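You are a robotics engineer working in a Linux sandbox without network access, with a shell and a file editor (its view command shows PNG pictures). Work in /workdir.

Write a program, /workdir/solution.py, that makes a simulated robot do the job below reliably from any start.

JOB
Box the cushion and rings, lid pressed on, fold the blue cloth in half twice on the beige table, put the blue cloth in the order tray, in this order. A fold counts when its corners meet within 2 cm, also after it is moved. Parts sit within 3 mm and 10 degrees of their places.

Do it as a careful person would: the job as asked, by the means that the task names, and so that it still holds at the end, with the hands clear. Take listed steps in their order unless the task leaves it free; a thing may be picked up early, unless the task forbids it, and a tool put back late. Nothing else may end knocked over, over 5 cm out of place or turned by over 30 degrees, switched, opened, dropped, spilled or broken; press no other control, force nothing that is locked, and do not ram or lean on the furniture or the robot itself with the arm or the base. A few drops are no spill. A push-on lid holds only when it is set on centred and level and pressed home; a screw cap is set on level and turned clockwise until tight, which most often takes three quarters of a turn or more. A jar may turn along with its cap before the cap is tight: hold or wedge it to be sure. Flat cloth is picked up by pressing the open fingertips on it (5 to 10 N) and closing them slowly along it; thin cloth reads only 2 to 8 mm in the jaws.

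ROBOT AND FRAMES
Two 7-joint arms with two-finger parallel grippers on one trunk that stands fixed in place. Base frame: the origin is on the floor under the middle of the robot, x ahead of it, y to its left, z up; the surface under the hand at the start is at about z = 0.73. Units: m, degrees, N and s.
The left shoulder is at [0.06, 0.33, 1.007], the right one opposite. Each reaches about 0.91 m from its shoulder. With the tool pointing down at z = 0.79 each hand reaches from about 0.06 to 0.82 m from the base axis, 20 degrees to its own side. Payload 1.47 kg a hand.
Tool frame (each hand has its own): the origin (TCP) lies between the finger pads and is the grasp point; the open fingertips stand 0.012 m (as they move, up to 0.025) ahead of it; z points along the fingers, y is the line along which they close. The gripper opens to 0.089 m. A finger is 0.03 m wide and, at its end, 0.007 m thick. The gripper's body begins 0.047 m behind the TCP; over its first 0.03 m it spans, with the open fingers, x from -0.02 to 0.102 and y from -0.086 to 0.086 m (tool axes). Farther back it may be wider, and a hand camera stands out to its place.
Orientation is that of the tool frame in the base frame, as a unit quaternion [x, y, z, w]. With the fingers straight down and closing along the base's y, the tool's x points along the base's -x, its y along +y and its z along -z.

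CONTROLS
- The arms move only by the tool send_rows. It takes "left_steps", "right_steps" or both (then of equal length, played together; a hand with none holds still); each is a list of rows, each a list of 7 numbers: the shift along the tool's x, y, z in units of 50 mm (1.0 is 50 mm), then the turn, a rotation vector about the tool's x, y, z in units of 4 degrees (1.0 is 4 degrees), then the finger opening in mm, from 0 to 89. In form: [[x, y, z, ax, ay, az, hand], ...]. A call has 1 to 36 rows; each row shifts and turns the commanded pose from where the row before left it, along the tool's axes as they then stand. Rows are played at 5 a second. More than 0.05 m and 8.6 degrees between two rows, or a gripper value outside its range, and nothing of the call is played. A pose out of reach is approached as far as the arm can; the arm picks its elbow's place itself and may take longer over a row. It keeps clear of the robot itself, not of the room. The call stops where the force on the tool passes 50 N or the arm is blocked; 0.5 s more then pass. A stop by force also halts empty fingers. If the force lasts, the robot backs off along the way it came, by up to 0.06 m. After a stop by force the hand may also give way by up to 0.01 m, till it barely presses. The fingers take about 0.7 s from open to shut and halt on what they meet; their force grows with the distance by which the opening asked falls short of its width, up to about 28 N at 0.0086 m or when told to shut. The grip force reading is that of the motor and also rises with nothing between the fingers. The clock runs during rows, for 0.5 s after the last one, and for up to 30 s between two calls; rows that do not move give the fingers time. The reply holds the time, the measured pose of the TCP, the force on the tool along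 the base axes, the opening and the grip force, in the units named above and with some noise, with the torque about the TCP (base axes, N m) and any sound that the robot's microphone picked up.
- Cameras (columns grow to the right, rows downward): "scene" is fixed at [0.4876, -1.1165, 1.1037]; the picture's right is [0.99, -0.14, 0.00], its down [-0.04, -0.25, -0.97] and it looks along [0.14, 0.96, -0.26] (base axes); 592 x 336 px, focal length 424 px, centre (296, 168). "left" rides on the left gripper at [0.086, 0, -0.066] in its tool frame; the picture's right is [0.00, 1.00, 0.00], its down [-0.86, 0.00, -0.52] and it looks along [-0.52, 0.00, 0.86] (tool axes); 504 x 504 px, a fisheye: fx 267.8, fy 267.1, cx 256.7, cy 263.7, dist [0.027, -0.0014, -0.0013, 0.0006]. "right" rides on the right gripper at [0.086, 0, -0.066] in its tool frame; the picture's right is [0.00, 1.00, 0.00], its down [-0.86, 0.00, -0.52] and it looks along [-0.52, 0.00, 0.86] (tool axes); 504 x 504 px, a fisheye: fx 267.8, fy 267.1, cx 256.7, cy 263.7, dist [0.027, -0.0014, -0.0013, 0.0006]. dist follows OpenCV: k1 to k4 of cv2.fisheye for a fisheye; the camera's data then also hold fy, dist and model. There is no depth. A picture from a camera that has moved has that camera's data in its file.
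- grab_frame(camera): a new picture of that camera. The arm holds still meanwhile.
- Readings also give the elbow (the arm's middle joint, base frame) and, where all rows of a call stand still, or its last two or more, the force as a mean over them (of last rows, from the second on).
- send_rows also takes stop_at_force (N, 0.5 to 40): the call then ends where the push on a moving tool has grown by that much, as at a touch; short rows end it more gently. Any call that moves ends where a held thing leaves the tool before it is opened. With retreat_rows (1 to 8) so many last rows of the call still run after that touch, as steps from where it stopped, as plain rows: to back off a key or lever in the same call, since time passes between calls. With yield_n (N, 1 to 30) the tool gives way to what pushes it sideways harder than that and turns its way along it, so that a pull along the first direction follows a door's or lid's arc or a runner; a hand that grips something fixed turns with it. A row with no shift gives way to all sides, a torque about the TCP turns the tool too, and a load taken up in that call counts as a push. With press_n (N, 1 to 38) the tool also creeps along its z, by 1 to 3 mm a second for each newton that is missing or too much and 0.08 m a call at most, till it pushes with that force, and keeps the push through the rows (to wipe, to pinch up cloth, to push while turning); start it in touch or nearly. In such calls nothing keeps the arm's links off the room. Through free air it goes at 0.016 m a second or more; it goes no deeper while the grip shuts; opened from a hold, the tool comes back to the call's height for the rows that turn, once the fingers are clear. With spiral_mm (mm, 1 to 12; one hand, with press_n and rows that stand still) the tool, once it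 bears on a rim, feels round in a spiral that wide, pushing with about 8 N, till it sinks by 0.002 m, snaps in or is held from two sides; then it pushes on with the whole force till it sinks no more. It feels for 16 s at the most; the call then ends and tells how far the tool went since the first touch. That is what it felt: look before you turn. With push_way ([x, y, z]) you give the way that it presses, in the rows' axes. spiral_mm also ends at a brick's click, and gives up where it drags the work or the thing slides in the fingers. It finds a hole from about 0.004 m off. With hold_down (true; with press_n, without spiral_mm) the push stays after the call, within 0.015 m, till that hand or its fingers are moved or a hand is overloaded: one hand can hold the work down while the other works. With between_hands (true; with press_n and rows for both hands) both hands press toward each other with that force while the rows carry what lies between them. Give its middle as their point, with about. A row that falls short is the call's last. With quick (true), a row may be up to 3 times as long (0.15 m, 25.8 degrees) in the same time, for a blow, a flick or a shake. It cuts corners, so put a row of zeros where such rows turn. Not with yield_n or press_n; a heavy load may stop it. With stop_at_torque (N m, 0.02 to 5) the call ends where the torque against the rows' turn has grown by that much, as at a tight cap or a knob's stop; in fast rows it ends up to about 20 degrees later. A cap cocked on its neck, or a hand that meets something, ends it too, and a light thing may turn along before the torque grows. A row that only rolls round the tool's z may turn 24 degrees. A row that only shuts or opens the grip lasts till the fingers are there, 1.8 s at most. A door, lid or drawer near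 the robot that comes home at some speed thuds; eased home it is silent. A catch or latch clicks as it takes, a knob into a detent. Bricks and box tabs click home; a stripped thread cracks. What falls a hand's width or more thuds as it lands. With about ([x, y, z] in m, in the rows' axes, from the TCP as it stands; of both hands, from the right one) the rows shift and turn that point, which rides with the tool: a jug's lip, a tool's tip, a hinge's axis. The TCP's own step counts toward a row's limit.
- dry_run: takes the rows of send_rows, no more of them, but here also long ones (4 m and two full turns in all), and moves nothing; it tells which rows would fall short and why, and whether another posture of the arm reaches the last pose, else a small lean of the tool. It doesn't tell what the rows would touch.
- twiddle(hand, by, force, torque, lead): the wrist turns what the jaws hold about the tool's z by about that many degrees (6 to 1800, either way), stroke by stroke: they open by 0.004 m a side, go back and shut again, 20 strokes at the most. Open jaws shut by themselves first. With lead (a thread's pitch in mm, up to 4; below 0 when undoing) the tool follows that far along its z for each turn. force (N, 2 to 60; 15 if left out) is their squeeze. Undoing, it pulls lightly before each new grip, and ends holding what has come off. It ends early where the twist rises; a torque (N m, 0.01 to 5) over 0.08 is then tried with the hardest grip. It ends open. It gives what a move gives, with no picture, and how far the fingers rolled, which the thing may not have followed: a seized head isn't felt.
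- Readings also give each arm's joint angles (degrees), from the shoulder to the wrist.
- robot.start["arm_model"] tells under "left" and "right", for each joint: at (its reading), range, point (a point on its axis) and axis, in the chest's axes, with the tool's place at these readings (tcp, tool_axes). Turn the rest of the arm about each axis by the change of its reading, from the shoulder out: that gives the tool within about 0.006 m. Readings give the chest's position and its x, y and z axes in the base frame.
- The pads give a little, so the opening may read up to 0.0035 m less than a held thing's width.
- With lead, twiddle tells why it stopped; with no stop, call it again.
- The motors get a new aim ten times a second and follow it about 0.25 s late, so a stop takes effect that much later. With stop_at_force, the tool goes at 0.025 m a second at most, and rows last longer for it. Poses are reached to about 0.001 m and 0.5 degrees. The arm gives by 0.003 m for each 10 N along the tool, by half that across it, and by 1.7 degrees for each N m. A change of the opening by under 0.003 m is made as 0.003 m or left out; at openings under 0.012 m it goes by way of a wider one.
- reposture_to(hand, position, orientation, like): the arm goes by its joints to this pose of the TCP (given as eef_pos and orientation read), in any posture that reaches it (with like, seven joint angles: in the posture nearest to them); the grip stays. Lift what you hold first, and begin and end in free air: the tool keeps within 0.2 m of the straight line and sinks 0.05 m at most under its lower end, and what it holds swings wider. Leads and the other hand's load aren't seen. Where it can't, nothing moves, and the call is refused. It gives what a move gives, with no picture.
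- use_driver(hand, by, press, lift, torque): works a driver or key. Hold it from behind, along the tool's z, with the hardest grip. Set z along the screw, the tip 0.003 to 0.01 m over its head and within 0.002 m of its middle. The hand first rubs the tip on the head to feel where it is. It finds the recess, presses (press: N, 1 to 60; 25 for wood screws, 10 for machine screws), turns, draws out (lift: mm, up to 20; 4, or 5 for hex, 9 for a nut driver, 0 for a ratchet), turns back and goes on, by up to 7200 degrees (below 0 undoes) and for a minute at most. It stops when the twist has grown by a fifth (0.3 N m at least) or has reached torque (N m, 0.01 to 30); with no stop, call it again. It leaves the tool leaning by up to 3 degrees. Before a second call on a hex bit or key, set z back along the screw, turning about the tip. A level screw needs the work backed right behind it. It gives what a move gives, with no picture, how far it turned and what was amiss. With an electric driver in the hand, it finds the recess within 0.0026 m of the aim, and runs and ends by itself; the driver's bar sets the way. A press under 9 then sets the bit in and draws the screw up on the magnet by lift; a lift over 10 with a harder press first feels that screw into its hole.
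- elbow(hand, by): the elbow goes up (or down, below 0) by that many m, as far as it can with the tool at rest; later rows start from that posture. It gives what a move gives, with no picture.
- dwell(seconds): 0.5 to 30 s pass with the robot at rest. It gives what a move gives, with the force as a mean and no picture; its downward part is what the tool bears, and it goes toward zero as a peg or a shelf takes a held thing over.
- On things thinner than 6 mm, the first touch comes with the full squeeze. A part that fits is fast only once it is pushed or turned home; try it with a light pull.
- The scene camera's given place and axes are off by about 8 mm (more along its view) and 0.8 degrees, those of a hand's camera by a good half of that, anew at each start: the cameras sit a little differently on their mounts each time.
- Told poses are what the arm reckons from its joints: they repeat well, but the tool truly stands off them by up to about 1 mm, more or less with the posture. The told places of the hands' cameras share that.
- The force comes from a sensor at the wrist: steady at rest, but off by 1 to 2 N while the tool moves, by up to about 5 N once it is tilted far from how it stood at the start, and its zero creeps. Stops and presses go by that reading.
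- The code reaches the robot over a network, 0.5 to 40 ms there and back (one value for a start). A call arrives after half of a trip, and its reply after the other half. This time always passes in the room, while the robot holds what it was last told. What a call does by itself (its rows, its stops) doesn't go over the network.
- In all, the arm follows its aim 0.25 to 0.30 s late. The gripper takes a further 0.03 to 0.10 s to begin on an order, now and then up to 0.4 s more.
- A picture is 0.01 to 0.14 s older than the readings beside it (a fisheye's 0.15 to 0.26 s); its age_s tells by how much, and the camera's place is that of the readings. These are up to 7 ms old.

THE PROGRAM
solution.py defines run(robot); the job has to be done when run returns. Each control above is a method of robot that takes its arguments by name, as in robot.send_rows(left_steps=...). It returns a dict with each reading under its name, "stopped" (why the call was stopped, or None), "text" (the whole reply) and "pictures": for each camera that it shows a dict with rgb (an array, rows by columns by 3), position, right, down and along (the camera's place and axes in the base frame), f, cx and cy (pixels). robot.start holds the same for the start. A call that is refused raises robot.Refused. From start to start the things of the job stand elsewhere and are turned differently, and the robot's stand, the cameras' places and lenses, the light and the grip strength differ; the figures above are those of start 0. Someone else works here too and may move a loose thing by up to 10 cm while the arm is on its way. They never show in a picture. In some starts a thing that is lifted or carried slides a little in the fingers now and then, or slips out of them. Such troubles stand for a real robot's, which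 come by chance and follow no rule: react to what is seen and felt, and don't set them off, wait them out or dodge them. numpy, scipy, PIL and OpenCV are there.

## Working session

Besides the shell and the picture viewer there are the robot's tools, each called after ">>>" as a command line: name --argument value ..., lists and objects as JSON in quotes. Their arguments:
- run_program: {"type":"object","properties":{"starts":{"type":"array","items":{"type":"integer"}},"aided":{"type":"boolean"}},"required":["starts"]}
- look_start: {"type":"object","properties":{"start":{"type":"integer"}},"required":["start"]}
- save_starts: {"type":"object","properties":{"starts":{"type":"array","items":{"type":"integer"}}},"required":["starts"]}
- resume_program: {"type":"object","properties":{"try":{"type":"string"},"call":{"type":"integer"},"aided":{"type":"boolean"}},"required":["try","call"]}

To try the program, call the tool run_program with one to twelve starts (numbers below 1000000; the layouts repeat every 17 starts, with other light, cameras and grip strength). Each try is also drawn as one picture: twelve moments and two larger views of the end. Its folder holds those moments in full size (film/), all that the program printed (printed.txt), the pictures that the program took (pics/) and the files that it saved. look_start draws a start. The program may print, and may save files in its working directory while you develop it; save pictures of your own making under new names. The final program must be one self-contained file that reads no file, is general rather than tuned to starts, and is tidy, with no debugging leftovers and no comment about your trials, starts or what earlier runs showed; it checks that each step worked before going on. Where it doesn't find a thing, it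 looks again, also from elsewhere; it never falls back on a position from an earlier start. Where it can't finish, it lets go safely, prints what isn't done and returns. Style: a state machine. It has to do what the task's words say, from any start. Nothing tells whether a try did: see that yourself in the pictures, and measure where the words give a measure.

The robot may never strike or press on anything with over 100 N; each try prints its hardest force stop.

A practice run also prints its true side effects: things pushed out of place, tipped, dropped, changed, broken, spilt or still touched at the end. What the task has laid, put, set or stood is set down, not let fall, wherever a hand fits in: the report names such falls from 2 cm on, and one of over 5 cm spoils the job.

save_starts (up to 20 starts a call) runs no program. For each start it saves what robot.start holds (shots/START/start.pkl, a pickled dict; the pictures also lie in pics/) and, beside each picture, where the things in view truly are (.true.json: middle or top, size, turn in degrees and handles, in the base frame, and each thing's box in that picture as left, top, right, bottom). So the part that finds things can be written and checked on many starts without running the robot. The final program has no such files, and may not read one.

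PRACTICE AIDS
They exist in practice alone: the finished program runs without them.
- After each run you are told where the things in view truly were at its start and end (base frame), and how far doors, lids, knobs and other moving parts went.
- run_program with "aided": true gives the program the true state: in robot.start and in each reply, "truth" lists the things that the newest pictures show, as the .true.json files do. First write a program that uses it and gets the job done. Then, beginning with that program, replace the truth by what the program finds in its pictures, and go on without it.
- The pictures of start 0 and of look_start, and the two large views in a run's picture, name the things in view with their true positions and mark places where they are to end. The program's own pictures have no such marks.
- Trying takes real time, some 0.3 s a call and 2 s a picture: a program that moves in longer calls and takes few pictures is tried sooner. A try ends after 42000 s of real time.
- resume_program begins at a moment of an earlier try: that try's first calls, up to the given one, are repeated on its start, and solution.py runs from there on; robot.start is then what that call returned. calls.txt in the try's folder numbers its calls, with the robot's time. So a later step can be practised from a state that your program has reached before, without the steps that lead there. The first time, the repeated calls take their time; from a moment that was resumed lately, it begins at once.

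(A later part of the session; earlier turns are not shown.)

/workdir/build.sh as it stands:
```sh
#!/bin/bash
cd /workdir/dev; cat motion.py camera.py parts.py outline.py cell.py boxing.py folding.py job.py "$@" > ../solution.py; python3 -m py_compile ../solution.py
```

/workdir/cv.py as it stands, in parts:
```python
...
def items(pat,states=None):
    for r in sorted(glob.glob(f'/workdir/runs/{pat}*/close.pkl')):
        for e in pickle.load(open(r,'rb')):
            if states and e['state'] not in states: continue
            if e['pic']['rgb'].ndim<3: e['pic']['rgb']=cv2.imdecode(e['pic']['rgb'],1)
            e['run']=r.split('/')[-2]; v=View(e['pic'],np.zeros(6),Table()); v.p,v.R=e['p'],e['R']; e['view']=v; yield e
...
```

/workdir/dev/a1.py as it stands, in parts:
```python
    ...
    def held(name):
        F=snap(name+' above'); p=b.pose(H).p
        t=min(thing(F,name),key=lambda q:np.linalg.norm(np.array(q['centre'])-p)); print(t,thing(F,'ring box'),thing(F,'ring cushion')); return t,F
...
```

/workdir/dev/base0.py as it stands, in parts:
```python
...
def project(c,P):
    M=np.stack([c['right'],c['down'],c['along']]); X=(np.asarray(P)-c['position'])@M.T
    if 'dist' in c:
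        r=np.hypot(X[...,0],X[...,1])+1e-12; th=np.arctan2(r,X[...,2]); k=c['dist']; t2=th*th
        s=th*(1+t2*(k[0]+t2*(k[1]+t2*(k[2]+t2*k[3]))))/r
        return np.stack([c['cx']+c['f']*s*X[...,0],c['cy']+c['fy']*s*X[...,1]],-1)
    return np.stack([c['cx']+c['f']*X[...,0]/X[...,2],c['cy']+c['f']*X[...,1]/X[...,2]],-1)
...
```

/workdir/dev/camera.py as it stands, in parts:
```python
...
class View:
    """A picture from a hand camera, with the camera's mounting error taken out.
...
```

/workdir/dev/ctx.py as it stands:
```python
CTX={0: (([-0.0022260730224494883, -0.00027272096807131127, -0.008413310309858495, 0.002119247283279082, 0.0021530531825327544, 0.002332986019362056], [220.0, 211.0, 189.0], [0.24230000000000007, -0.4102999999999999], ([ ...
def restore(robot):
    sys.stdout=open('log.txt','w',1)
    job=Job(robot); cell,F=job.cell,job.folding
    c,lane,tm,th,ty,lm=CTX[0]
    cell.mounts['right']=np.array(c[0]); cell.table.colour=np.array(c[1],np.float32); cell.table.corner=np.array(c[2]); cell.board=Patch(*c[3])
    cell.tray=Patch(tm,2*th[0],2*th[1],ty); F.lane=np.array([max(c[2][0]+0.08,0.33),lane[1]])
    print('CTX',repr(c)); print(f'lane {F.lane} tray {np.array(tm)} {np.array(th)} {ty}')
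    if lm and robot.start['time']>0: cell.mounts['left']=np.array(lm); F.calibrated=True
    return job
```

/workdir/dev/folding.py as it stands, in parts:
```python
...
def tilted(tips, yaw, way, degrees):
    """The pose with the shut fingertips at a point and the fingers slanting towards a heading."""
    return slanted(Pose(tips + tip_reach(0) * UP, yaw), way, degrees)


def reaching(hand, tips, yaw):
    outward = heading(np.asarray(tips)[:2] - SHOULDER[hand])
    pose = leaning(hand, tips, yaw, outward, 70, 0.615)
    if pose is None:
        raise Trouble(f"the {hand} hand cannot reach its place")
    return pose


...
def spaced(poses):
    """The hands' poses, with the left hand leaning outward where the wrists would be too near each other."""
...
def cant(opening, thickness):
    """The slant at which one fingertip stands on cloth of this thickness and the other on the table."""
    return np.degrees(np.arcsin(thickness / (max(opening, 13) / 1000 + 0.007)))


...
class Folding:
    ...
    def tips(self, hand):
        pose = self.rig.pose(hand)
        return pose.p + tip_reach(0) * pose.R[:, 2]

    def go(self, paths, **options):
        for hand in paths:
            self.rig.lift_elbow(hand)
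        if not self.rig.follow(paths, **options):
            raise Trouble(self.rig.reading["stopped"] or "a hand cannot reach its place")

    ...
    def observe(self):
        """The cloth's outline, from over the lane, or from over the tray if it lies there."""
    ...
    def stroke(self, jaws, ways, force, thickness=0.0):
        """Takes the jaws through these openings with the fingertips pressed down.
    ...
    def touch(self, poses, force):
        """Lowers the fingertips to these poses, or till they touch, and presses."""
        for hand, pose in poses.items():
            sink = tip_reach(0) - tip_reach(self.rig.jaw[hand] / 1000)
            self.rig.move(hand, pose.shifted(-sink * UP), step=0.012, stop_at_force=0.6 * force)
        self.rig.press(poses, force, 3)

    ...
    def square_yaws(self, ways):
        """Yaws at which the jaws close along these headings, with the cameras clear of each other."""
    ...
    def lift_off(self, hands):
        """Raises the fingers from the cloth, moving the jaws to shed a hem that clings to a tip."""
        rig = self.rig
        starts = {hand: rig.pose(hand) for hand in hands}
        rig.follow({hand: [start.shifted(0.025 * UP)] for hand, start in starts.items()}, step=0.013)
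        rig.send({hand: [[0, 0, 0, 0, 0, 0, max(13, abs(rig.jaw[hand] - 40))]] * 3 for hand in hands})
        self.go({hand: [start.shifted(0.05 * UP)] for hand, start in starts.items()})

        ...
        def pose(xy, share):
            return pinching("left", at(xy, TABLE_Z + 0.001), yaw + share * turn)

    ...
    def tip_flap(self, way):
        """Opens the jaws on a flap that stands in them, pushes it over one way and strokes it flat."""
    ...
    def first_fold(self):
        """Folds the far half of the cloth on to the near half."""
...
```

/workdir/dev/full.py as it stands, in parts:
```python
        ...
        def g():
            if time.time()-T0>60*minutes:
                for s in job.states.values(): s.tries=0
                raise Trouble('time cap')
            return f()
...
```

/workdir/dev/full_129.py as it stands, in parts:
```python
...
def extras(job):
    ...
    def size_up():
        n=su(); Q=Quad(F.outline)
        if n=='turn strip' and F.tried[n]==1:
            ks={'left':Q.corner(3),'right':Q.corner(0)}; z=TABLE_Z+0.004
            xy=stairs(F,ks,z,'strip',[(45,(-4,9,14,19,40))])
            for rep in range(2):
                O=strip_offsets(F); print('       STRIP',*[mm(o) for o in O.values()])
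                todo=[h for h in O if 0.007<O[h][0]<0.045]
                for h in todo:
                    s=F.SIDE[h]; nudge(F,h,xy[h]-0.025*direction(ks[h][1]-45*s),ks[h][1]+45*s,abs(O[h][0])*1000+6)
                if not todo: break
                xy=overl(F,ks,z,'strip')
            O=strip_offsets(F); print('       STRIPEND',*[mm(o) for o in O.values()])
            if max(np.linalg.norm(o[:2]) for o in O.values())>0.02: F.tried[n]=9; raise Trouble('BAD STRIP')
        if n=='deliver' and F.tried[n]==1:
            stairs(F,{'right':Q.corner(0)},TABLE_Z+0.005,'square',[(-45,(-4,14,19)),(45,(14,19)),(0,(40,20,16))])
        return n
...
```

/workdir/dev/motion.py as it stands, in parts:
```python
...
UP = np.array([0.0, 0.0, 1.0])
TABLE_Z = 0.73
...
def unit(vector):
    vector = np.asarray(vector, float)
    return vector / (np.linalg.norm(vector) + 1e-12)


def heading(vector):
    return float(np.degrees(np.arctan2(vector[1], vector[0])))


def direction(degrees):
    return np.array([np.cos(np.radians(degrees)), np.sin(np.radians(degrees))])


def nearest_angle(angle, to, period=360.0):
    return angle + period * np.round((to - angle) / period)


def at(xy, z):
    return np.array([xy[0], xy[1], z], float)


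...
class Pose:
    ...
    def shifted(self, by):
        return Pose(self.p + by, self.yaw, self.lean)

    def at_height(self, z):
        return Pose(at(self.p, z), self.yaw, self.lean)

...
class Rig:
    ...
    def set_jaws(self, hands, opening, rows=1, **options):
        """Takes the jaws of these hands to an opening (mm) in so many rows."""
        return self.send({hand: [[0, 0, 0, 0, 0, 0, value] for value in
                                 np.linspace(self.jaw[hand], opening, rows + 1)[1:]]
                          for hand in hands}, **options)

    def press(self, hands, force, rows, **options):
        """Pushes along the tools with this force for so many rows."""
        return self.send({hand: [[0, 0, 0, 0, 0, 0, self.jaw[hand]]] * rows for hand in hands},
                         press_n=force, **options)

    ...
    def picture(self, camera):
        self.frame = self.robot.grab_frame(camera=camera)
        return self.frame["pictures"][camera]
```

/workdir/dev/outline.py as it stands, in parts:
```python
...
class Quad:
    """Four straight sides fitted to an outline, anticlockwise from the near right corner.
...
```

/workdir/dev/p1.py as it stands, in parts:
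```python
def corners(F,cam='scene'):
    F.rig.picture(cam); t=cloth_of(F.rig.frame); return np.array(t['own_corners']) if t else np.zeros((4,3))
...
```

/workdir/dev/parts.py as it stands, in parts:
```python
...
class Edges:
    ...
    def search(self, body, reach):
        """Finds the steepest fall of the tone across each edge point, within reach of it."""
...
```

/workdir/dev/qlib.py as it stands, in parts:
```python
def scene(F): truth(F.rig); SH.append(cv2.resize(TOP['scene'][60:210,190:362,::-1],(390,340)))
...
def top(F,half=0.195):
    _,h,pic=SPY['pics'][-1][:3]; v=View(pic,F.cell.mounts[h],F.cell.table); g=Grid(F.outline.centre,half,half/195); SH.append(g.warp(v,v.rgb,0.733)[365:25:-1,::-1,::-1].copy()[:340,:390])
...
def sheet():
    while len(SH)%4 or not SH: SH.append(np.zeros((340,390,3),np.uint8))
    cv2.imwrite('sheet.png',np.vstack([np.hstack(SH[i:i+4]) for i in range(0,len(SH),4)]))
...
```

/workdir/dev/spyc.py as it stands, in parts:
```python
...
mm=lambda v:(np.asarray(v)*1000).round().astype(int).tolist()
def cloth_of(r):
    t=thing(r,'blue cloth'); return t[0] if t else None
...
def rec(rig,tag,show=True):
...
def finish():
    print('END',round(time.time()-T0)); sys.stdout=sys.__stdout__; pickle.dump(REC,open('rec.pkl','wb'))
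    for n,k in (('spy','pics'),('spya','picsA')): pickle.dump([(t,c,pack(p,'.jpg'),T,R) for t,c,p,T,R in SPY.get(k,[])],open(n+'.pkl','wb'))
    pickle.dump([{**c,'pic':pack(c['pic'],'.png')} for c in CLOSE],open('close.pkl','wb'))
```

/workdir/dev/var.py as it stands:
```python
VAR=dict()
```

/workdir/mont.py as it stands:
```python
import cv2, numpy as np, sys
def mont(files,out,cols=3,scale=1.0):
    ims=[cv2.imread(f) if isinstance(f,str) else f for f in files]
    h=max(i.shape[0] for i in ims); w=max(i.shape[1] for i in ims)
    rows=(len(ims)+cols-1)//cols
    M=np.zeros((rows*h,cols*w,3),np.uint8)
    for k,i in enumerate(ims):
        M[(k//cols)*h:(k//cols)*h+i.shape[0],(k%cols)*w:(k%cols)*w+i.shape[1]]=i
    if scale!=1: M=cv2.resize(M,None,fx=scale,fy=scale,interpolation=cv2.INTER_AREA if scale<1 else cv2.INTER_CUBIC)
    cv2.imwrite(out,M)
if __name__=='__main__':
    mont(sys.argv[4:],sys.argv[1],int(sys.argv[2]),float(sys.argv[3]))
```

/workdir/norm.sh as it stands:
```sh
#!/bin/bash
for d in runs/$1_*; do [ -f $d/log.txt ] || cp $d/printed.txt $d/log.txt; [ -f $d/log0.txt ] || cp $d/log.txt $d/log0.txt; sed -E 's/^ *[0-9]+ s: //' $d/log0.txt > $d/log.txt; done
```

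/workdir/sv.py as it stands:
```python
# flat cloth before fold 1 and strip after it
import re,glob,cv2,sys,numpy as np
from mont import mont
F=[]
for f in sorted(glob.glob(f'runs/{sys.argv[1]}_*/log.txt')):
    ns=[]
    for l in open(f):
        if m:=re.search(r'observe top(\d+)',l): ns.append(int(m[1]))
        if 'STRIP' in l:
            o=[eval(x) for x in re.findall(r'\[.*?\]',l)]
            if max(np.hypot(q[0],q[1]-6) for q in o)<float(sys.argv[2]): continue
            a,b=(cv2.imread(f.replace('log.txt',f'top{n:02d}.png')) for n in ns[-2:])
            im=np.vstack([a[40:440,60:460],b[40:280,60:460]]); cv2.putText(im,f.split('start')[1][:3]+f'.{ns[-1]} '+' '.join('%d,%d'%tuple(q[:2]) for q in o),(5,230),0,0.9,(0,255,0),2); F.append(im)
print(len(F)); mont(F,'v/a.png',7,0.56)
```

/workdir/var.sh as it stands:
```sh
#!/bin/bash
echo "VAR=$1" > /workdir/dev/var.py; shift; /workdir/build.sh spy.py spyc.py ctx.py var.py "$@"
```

```bash
cd /workdir
cat > big.py <<'E'
import sys,cv2,numpy as np
from mont import mont
F=[]
for a in sys.argv[2:]:
    s,n=a.split('.'); im=cv2.imread(f'runs/{sys.argv[1]}_start{s}/top{int(n):02d}.png'); m=(im[...,0].astype(int)-im[...,2]>30); ys,xs=np.nonzero(m); cy,cx=int(np.median(ys)),int(np.median(xs))
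    im=cv2.getRectSubPix(im,(370,220),(cx,cy)); g=im[...,:2].astype('f4').sum(2); m=(im[...,0].astype(int)-im[...,2]>30); g=(g/np.median(g[m])-1)*500+128
    o=cv2.cvtColor(np.clip(g,0,255).astype('u1'),cv2.COLOR_GRAY2BGR); o[~m]=im[~m]; o=cv2.resize(o,None,fx=1.4,fy=1.4,interpolation=cv2.INTER_CUBIC); cv2.putText(o,a,(200,300),0,0.6,(0,90,0),2); F.append(o)
mont(F,'v/a.png',3,1)
E
python3 big.py 132 119.9 121.22 122.31 122.17 123.33 120.31 124.16 126.9 125.6
```

```text
(no output)
```

View /workdir/v/a.png

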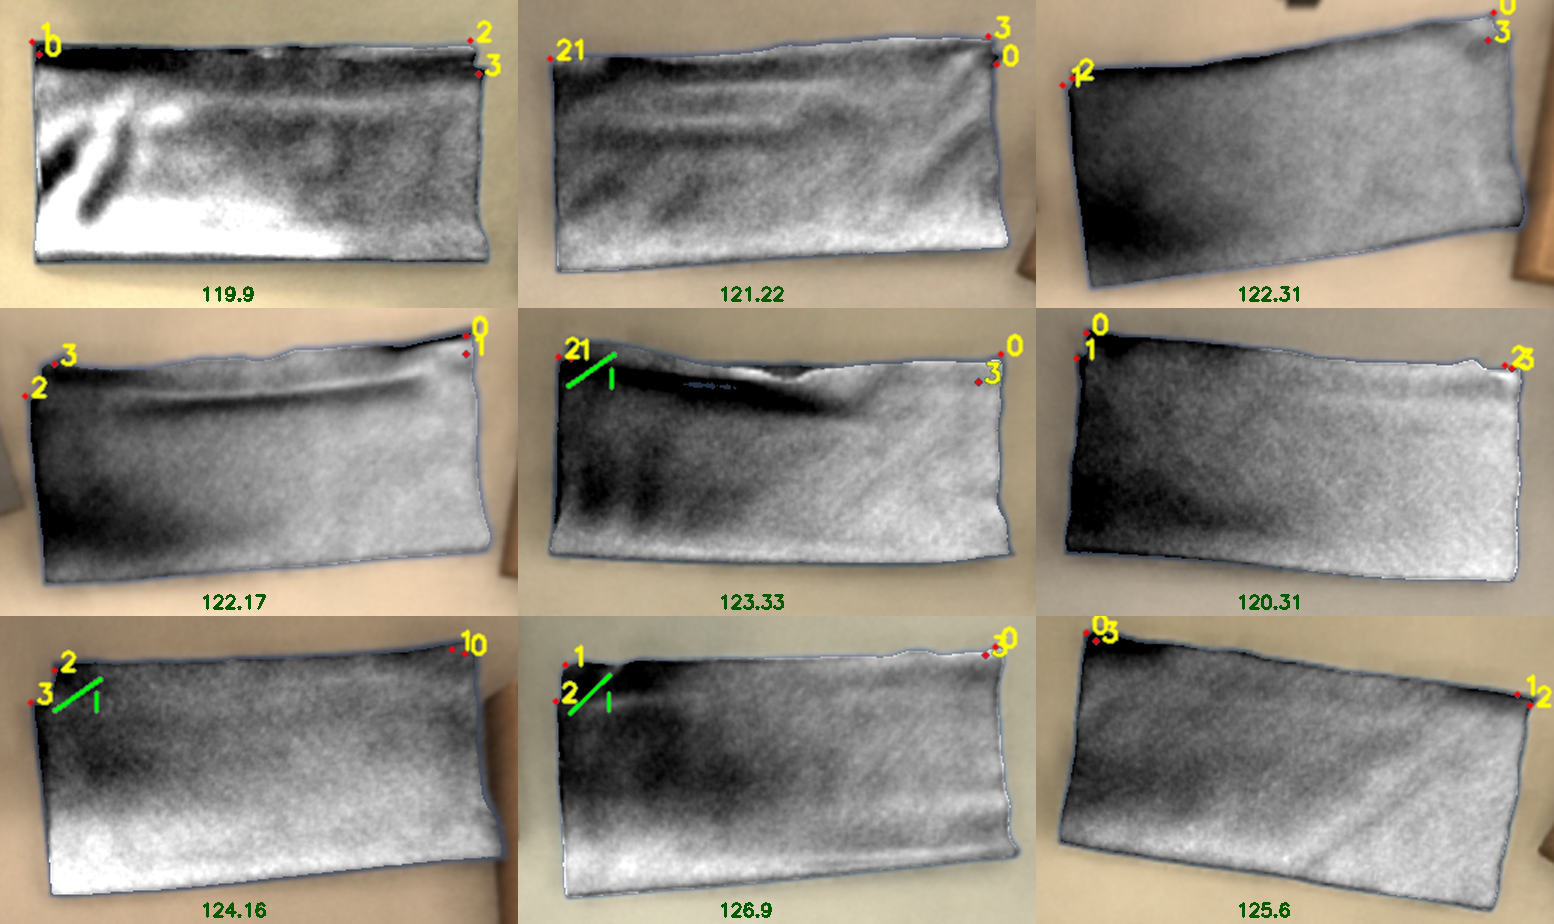

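```bash
cd /workdir; for d in runs/129_*; do grep STRIP $d/log.txt | grep -v BAD | sed 's/ *STRIP //; s/ //g' | awk '{a=a" "$0; n++} /END/{if(n>2)print a; a=""; n=0}' | sed 's/STRIPEND/=>/'; done; sed -i 's/if len(T.get(.ironed.,\[\]))<2: continue/if len(T.get("ironed",[]))<1: continue/; s/i0,i1=T\[.ironed.\]\[:2\]/i0=i1=T["ironed"][0]/; s/C=e\[-1\]/e=e or [dict(C=pin["C"],r=None)]; C=e[-1]/' f1g.py; python3 f1g.py 121; grep -n "def fold" -A50 dev/folding_v10.py | tail -12; cat dev/q36.py; cat dev/mlib.py | cut -c1-200 | head -14
```

```text
 [8,1,12][-3,9,8] [8,2,13][-3,9,9] =>[8,1,13][-2,9,9]
 [-2,5,3][16,-14,-6] [-3,4,3][15,-12,-8] =>[-3,4,3][17,-14,-4]
 [-3,0,12][12,4,-1] [-3,-1,12][8,3,3] =>[-3,-1,12][9,4,4]
 [9,-11,7][-3,-8,12] [7,-10,10][-3,-8,11] =>[5,-10,10][-3,-8,11]
 [34,12,9][3,1,0] [31,9,14][3,1,0] =>[28,8,13][3,0,0]
 [24,37,4][-4,3,8] [21,30,0][-3,3,9] =>[23,29,-1][-3,3,9]
 [17,6,2][-17,25,15] [15,4,7][-14,25,16] =>[14,5,8][-12,26,16]
 [25,6,11][-1,3,6] [22,3,13][-1,4,6] =>[21,4,15][-1,4,6]
 [5,1,2][9,-11,-9] [5,1,2][9,-9,-10] =>[5,1,2][10,-7,-6]
 [0,-1,1][14,-4,6] [0,-1,2][11,-4,12] =>[0,-1,2][9,-4,12]
 [-2,0,7][17,-11,7] [-2,0,8][17,-5,3] =>[-2,0,8][16,-2,2]
 [10,6,14][2,-13,-3] [12,8,19][1,-14,-3] =>[12,9,18][0,-14,-3]
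 [-16,10,-3][22,-11,7] [-18,9,-3][18,-12,7] =>[-18,7,-3][20,-8,7]
100  390 |2.8 p0,6,17      e-2,2  h19,41,41    top-10,8   bot-1,-3   =-9,11   |3.2 p0,26,4      e3,-6  h27,-1,29    top-14,0   bot-15,-2  =1,2    
100  985 |3.2 p2,-19,10    e-2,1  h43,17,40    top-19,13  bot-19,5   =0,8     |2.0 p0,25,9      e-3,-10 h24,-3,20    top5,5     bot1,3     =4,2    
102  525 |2.4 p1,-29,10    e0,0   h20,-1,37    top-22,3   bot-14,-7  =-8,10   |2.0 p3,17,27     e0,-3  h18,-8,54    top-6,5    bot-3,2    =-3,3   
103  649 |1.9 p-1,-22,27   e-4,-4 h17,2,53     top-20,3   bot0,-2    =-20,5   |2.7 p4,17,13     e-1,-3 h21,-15,40   top-21,1   bot-4,0    =-17,1  
104  429 |2.4 p2,-21,5     e-1,-2 h31,15,38    top-16,14  bot-2,0    =-14,14  |2.4 p0,23,8      e-1,-1 h31,4,27     top-5,4    bot0,0     =-5,4   
104  833 |2.4 p4,-20,18    e-4,-2 h23,16,32    top-37,15  bot-10,-2  =-27,17  |2.4 p0,27,8      e-5,15 h21,13,36    top-33,13  bot2,1     =-35,12 
104 1142 |2.0 p6,-23,18    e-7,1  h13,19,38    top-24,1   bot-8,-3   =-16,4   |8.4 p7,28,25     e-8,10 h20,-11,22   top-59,2   bot-2,1    =-57,1  
94/  502 |2.5 p3,-27,0     e1,0   h27,4,28     top-4,4    bot-1,-2   =-3,6    |2.5 p3,25,2      e1,-3  h28,-3,21    top-1,7    bot0,3     =-1,4   
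95/  402 |2.4 p5,-27,5     e0,-1  h25,5,26     top-12,4   bot-4,0    =-8,4    |2.9 p0,28,16     e4,0   h24,5,27     top-2,8    bot-5,1    =3,7    
96/  494 |2.7 p6,-25,5     e-1,-1 h34,-1,21    top-23,3   bot-7,2    =-16,1   |2.7 p3,2,38      e-1,-1 h23,-26,58   top-22,-4  bot-2,-1   =-20,-3 
96/ 1252 |2.3 p2,-25,11    e3,3   h22,9,38     top-2,6    bot0,0     =-2,6    |2.1 p-1,26,12    e1,4   h20,10,38    top4,10    bot-1,7    =5,3    
97/  883 |2.3 p1,-26,2     e-13,-10 h15,-6,10    top-19,4   bot-2,0    =-17,4   |3.9 p3,16,14     e2,6   h35,-5,34    top-5,7    bot-6,-2   =1,9    
98/  541 |2.4 p1,-26,28    e-1,0  h22,5,52     top-2,-11  bot-2,-6   =0,-5    |9.5 p4,19,20     e1,-5  h24,-10,38   top-19,2   bot-19,1   =0,1    
99/  406 |2.8 p2,-19,24    e-     h272,-2,30   top332,-9  bot30,-21  =302,12  |9.2 p5,19,20     e-     h281,-12,23  top318,-5  bot9,-16   =309,11 
99/  450 |2.8 p3,-23,21    e-     h271,17,27   top304,14  bot1,0     =303,14  |2.5 p-1,23,4     e-     h281,8,6     top310,12  bot2,0     =308,12 
99/  494 |2.8 p3,-23,22    e-2,3  h21,13,48    top-26,7   bot-3,-3   =-23,10  |2.5 p0,24,1      e1,-1  h29,2,24     top-16,5   bot-17,-2  =1,7    
99/ 1058 |2.8 p11,-21,8    e-1,-1 h46,11,33    top-6,7    bot-5,-1   =-1,8    |8.1 p2,24,4      e2,-1  h34,1,23     top-10,8   bot-11,1   =1,7    
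564-                  dict.fromkeys(ends, way), 0.0015 + 0.002 * layers)
565-        return ends
566-
567-    def smooth(self):
568-        """Strokes all four corners out."""
569-        quad, self.smoothed = Quad(self.outline), True
570-        self.iron_corners({"left": quad.corner(2), "right": quad.corner(1)}, 0.002)
571-        self.iron_corners({"left": quad.corner(3), "right": quad.corner(0)}, 0.002)
572-        return "size up"
573-
574-    def turn_over(self):
575-        """Turns the cloth over by the edge that was held last, so that what is tucked under comes to lie on top."""
def run(robot):
    job=restore(robot); F=job.folding; rig=F.rig
    for k,v in VAR.get('set',{}).items(): setattr(F,k,v)
    try:
        F.outline=F.observe()
        for n in ('tip_flap','iron'):
            def w(n=n,f=getattr(F,n)):
                def g(*a,**k):
                    rec(rig,n); scene(F); handpic(F,'left',n); handpic(F,'right',n); print('tips',[mm(F.tips(h)-truth(rig)[a]) for h,(a,b) in zip(('right','left'),LAST['pairs'])]); return f(*a,**k)
                setattr(F,n,g)
            w()
        F.first_fold(); scene(F); F.outline=F.observe(); top(F)
    except Trouble as e: print('TROUBLE',e)
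    finally: sheet(); finish()
def tippic(F,h,t,w=200,hh=170):
    F.rig.picture(h); im=SPY['pics'][-1][2]['rgb'][400-hh:400,257-w//2:257+w//2,::-1]
    SH.append(cv2.convertScaleAbs(cv2.resize(im,(390,340),interpolation=cv2.INTER_CUBIC),alpha=140/im.mean())); label(t)
def note(F,h,t):
    rig=F.rig; p=rig.pose(h); w=rig.width(h); M=p.R.T@np.array(rig.reading[h+'_moment']); f=p.R.T@rig.force(h)
    tip=p.p+tip_reach(w)*p.R[:,2]
    print(f"       {t} w{w*1000:.1f} G{rig.squeeze(h):.0f} z{(tip[2]-TABLE_Z)*1000:.1f} cant{np.degrees(np.arcsin(p.R[2,1])):.1f} Fy{f[1]:.1f} Fz{f[2]:.1f} arm{-M[0]/min(f[2],-1)*1000:.0f}")
def stepstroke(F,h,jaws,way,force,thickness):
    rig=F.rig; start,first,poses=rig.pose(h),rig.jaw[h],[]
    for jaw in jaws:
        pose=start.shifted((tip_reach(first/1000)-tip_reach(jaw/1000))*start.R[:,2])
        if way is not None:
            pose=slanted(pose,way,cant(jaw,thickness)-cant(first,thickness)).shifted(abs(jaw-first)/2000*at(direction(way),0))
        poses.append(pose)
```

```bash
cd /workdir; cat dev/qlib.py | cut -c1-220; cat > dev/q38.py <<'E'
def pat(F,places,way,jaw,force):
    yaws=F.square_yaws(dict.fromkeys(places,way))
    if len(places)==2: yaws={h:nearest_angle(way+90,180,180) for h in places}
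    down=spaced({h:reaching(h,at(xy,TABLE_Z+0.001),yaws[h]) for h,xy in places.items()})
    F.go({h:[F.rig.pose(h).at_height(p.p[2]+0.05),p.shifted(0.05*UP)] for h,p in down.items()},jaw=jaw,step=0.03)
    F.go({h:[p.shifted(0.005*UP)] for h,p in down.items()},step=0.008)
    F.rig.press(places,force,6); z=[F.tips(h)[2]-TABLE_Z for h in places]
    F.go({h:[p.shifted(0.05*UP)] for h,p in down.items()},step=0.02)
    return z
def run(robot):
    job=restore(robot); F=job.folding; rig=F.rig
    try:
        F.outline=F.observe(); f=F.fold
        F.fold=lambda s,e,n,a:f(s,e,n,VAR['allow']); F.iron_corners=lambda *a:None
        F.first_fold(); F.outline=F.observe(); top(F); scene(F); Q=Quad(F.outline); LAST['state']='first_fold'
        a,b=Q.corners[2],Q.corners[1]; u=unit(a-b); n=direction(heading(u)-90)
        for d in (0.03,0.075):
            z=pat(F,{'left':a-d*u-0.008*n,'right':b+d*u-0.008*n},heading(u),36,8); print(mm(z)); rec(rig,'pat')
        F.outline=F.observe(); top(F); scene(F)
    except Trouble as e: print('TROUBLE',e)
    finally: sheet(); finish()
E
./var.sh "dict(allow=(0.008,0.008))" qlib.py q38.py
```

```text
def scene(F): truth(F.rig); SH.append(cv2.resize(TOP['scene'][60:210,190:362,::-1],(390,340)))
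def cam(F,h=None):
    if h: F.rig.picture(h)
    SH.append(cv2.resize(SPY['pics'][-1][2]['rgb'][110:420,80:435,::-1],(390,340)))
def top(F,half=0.195):
    _,h,pic=SPY['pics'][-1][:3]; v=View(pic,F.cell.mounts[h],F.cell.table); g=Grid(F.outline.centre,half,half/195); SH.append(g.warp(v,v.rgb,0.733)[365:25:-1,::-1,::-1].copy()[:340,:390])
def label(t): cv2.putText(SH[-1],str(t),(5,22),0,0.7,(0,255,255),2)
def sheet():
    while len(SH)%4 or not SH: SH.append(np.zeros((340,390,3),np.uint8))
    cv2.imwrite('sheet.png',np.vstack([np.hstack(SH[i:i+4]) for i in range(0,len(SH),4)]))
LAST['quiet']=True
def close(F,pair,z):
    try: F.sight(pair,z)
    except Trouble as e: print(e)
    for c in CLOSE[-len(pair):]:
        im=c['pic']['rgb'][130:400,100:410,::-1]; SH.append(cv2.convertScaleAbs(cv2.resize(im,(390,340)),alpha=150/im.mean())); label(c['hand'])
def handpic(F,h,t):
    F.rig.picture(h); im=SPY['pics'][-1][2]['rgb'][190:460,100:410,::-1]; SH.append(cv2.convertScaleAbs(cv2.resize(im,(390,340)),alpha=130/im.mean())); label(t)
```

>>> resume_program --try "127_start92" --call 514 --aided true

```text
start 92: the program ran to its end; ended at 946 s after 59 calls; force stops 0; side effects: none; picture: runs/133_start92/film.png
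truly, at the start (base frame, m): ring box middle [0.479, -0.032, 0.738], turned 5.0 degrees; ring cushion middle [0.529, -0.284, 0.747], turned -161.0 degrees; copper ring middle [0.385, -0.2, 0.75], turned -110.0 degrees; copper ring middle [0.526, -0.119, 0.741], turned -130.0 degrees; copper ring middle [0.311, -0.214, 0.75], turned 80.0 degrees; ring box lid middle [0.51, -0.215, 0.751], turned 177.0 degrees; blue cloth middle [0.482, 0.215, 0.746], its own corners [[0.531, 0.117, 0.731], [0.491, 0.215, 0.731], [0.406, 0.355, 0.731], [0.553, 0.213, 0.731]], 26% lying open; beige table top [0.646, 0.152, 0.73], turned 90.0 degrees; order tray top [0.44, 0.492, 0.734], turned -105.0 degrees; grey work board middle [0.38, -0.213, 0.737], turned -84.0 degrees; order tray middle [0.44, 0.492, 0.744], turned -105.0 degrees
truly, at the end (base frame, m): ring box middle [0.692, -0.252, 0.738], turned -2.0 degrees; ring box lid middle [0.692, -0.252, 0.762], turned 178.0 degrees; blue cloth middle [0.472, 0.156, 0.733], its own corners [[0.405, 0.315, 0.735], [0.388, 0.004, 0.741], [0.384, 0.018, 0.743], [0.431, 0.313, 0.733]], 51% lying open; beige table top [0.646, 0.152, 0.73], turned 90.0 degrees; order tray top [0.44, 0.492, 0.734], turned -105.0 degrees; order tray middle [0.44, 0.492, 0.744], turned -105.0 degrees; grey work board middle [0.38, -0.214, 0.737], turned -84.0 degrees
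```

```bash
cd /workdir; cat > last.sh <<'E'
#!/bin/bash
d=$(ls -d runs/* | tail -1); echo $d; grep -v "CTX\|^lane\|sight" $d/log.txt | cut -c1-150 | head -${1:-40}; cp $d/sheet.png v/a.png 2>/dev/null
E
chmod +x last.sh; ./last.sh
```

```text
runs/133_start92
 874.3 observe top1 cover 1.06 true [300, 310, 308, 309] quad [310, 313, 303, 306] flaw 11
 888.5 pinch l 3.2mm 3N r 2.7mm 28N
 914.5   first_ ironed   -4,15,2 25,0,-2 slid 1,-1 5,0
 926.1 observe top2 cover 0.55 true [25, 309, 16, 297] quad [157, 320, 154, 312] flaw 5
[1, 2]
 934.1   first_ pat      -5,14,2 26,-2,-1 slid 7,3 6,1
[1, 1]
 939.9   first_ pat      -4,14,2 26,-2,-2 slid 9,3 6,2
 945.5 observe top3 cover 0.55 true [26, 312, 15, 299] quad [157, 318, 155, 313] flaw 6
END 2006
```

View /workdir/v/a.png

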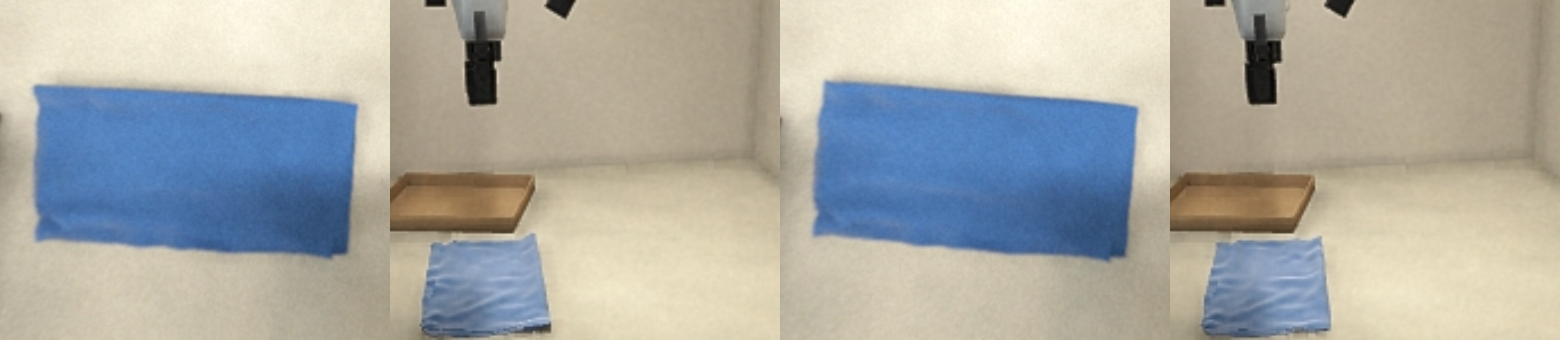

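```bash
cd /workdir; cat > sg2.py <<'E'
import re,glob,sys
R=[[],[]]
for f in sum((glob.glob(f'runs/{n}_*/log.txt') for n in sys.argv[1:]),[]):
    o=None
    for l in open(f):
        if m:=re.search(r'first_ ironed +(\S+) (\S+)',l): o=[eval(m[1]),eval(m[2])]
        elif o and 'observe' in l:
            if m:=re.search(r'quad (\[.*?\])',l):
                q=eval(m[1])
                for k in (0,1):
                    if abs(o[k][0])<60: R[k].append((o[k][0],q[2*k],o[k][2]))
            o=None
for r in R: print(*[f'{a}:{b}' for a,b,c in sorted(r)]); print()
E
python3 sg2.py 132 129 121
```

```text
-39:172 -34:154 -27:154 -27:159 -26:169 -24:166 -23:153 -23:168 -20:159 -20:161 -18:157 -17:152 -16:137 -15:157 -12:146 -12:148 -11:145 -10:157 -9:153 -9:156 -7:154 -6:151 -6:152 -6:156 -5:145 -5:152 -5:154 -5:163 -4:143 -4:148 -4:153 -3:151 -3:152 -3:155 -3:159 -2:152 -2:158 -1:157 -1:157 -1:160 0:151 0:157 1:149 1:156 2:149 2:156 2:157 3:158 4:157 5:157 5:158 6:153 6:157 6:160 8:154 8:154 8:156 8:158 10:152 10:153 12:153 13:154 14:154 16:156 19:149 21:156 21:156 27:146

-53:166 -36:161 -20:141 -20:167 -18:168 -17:152 -16:150 -14:158 -13:154 -10:152 -9:147 -9:151 -8:135 -7:150 -7:153 -6:147 -6:148 -5:148 -4:150 -3:148 -3:148 -3:151 -3:152 -3:156 -3:157 -2:155 -2:158 -2:159 -1:158 0:156 1:156 1:157 1:160 2:153 2:156 2:157 2:157 2:157 2:157 3:150 3:151 3:151 3:154 4:153 4:154 4:157 5:157 7:151 8:155 8:156 8:158 9:153 9:157 10:155 11:155 13:159 14:156 14:156 14:157 15:154 15:160 16:155 16:155 20:153 20:154 23:155 39:147
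```

```bash
cd /workdir; cat > dev/q39.py <<'E'
PICS={'left':[],'right':[]}
def both(F,t):
    for h in PICS:
        F.rig.picture(h); e=SPY['pics'][-1]; im=e[2]['rgb'][...,::-1].copy(); im=cv2.resize(im[205:385,157:357],None,fx=1.55,fy=1.55,interpolation=cv2.INTER_CUBIC)
        im=cv2.convertScaleAbs(im,alpha=125/im.mean()); v=View(e[2],F.cell.mounts[h],F.cell.table); c=cloth_of({'truth':e[3]})
        if c:
            for q in (v.project(np.array(c['own_corners']))-(157,205))*1.55: cv2.circle(im,(int(q[0]),int(q[1])),2,(0,0,255),-1)
        if h=='left': im=im[:,::-1].copy()
        cv2.putText(im,h[0]+' '+t,(5,20),0,0.6,(0,255,255),2); PICS[h].append(im)
    rec(F.rig,t)
def sheet2():
    rows=[]
    for L in PICS.values():
        while len(L)%5: L.append(np.zeros_like(L[0]))
        rows+=[np.hstack(L[i:i+5]) for i in range(0,len(L),5)]
    if rows: cv2.imwrite('sheet.png',np.vstack(rows))
E
cat > dev/q40.py <<'E'
def tip_flap(F,way):
    rig, ahead = F.rig, direction(way); both(F,'land')
    ends = {hand: F.tips(hand)[:2] + F.FLAP * ahead for hand in F.held}; ways=dict.fromkeys(ends,way)
    rig.set_jaws(ends, 13); F.held.clear(); both(F,'open')
    for d,up in ((0.022,0),(0.023,0),(0.015,0.03)):
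        F.go({hand: [rig.pose(hand).shifted(at(d * ahead, up))] for hand in ends}, jaw=26, step=0.008); both(F,'sweep')
    yaws=F.square_yaws(ways); gap=0.005
    down = spaced({hand: tilted(at(end - 0.073 * direction(ways[hand]), TABLE_Z + 0.001), yaws[hand], ways[hand], cant(22, gap)) for hand, end in ends.items()})
    F.go({hand: [rig.pose(hand).at_height(pose.p[2] + 0.05), pose.shifted(0.05 * UP)] for hand, pose in down.items()}, jaw=22, step=0.03)
    F.touch(down, 5); both(F,'touch')
    for a,b in ((22,50),(50,70),(70,89)): F.stroke(np.linspace(a,b,4)[1:], ways, 5, gap); both(F,'stroke')
    F.lift_off(ends)
def run(robot):
    job=restore(robot); F=job.folding; rig=F.rig
    try:
        F.outline=F.observe(); f=F.fold; te=F.take_edge
        F.take_edge=lambda *a:(te(*a),both(F,'took'))
        F.fold=lambda s,e,n,a:f(s,e,n,VAR['allow']); F.iron_corners=lambda *a:None; F.tip_flap=lambda w:tip_flap(F,w)
        F.first_fold()
    except Trouble as e: print('TROUBLE',e)
    finally: sheet2(); finish()
E
./var.sh "dict(allow=(0.0,0.0))" qlib.py q39.py q40.py
```

```text
(no output)
```

>>> resume_program --try "127_start92" --call 514 --aided true

```text
start 92: the program ran to its end; ended at 918 s after 68 calls; force stops 0; side effects: none; picture: runs/134_start92/film.png
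truly, at the start (base frame, m): ring box middle [0.479, -0.032, 0.738], turned 5.0 degrees; ring cushion middle [0.529, -0.284, 0.747], turned -161.0 degrees; copper ring middle [0.385, -0.2, 0.75], turned -110.0 degrees; copper ring middle [0.526, -0.119, 0.741], turned -130.0 degrees; copper ring middle [0.311, -0.214, 0.75], turned 80.0 degrees; ring box lid middle [0.51, -0.215, 0.751], turned 177.0 degrees; blue cloth middle [0.482, 0.215, 0.746], its own corners [[0.531, 0.117, 0.731], [0.491, 0.215, 0.731], [0.406, 0.355, 0.731], [0.553, 0.213, 0.731]], 26% lying open; beige table top [0.646, 0.152, 0.73], turned 90.0 degrees; order tray top [0.44, 0.492, 0.734], turned -105.0 degrees; grey work board middle [0.38, -0.213, 0.737], turned -84.0 degrees; order tray middle [0.44, 0.492, 0.744], turned -105.0 degrees
truly, at the end (base frame, m): ring box middle [0.692, -0.252, 0.738], turned -2.0 degrees; ring box lid middle [0.692, -0.252, 0.762], turned 178.0 degrees; blue cloth middle [0.467, 0.15, 0.734], its own corners [[0.399, 0.31, 0.735], [0.384, 0.002, 0.742], [0.402, 0.009, 0.756], [0.462, 0.291, 0.748]], 50% lying open; beige table top [0.646, 0.152, 0.73], turned 90.0 degrees; order tray middle [0.44, 0.492, 0.744], turned -105.0 degrees; grey work board middle [0.38, -0.214, 0.737], turned -84.0 degrees; black work board middle [0.686, -0.143, 0.516], turned -90.0 degrees
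```

```bash
cd /workdir; ./last.sh
```

```text
runs/134_start92
 874.3 observe top1 cover 1.06 true [300, 310, 308, 309] quad [310, 313, 303, 306] flaw 10
 887.9 pinch l 2.7mm 28N r 2.7mm 28N
 887.9   first_ took     263,-1,-1 266,-24,16 slid 2,-1 6,-1
 896.0   first_ land     46,8,10 45,-19,23 slid 3,-2 5,-1
 897.0   first_ open     50,7,12 40,-24,30 slid 3,-2 5,-1
 898.3   first_ sweep    45,-1,0 14,-23,5 slid 3,-2 4,-1
 899.5   first_ sweep    43,-1,-1 13,-19,4 slid 1,-2 4,-1
 901.1   first_ sweep    42,-1,-2 62,-12,15 slid 2,-2 4,-1
 910.2   first_ touch    43,-1,-3 66,-11,2 slid 2,-2 4,-1
 911.4   first_ stroke   28,8,-5 39,-27,14 slid 3,0 7,-4
 912.5   first_ stroke   0,12,-2 65,-21,15 slid 2,-1 5,-4
 913.7   first_ stroke   14,6,13 62,-20,14 slid 4,-2 4,-1
END 146
```

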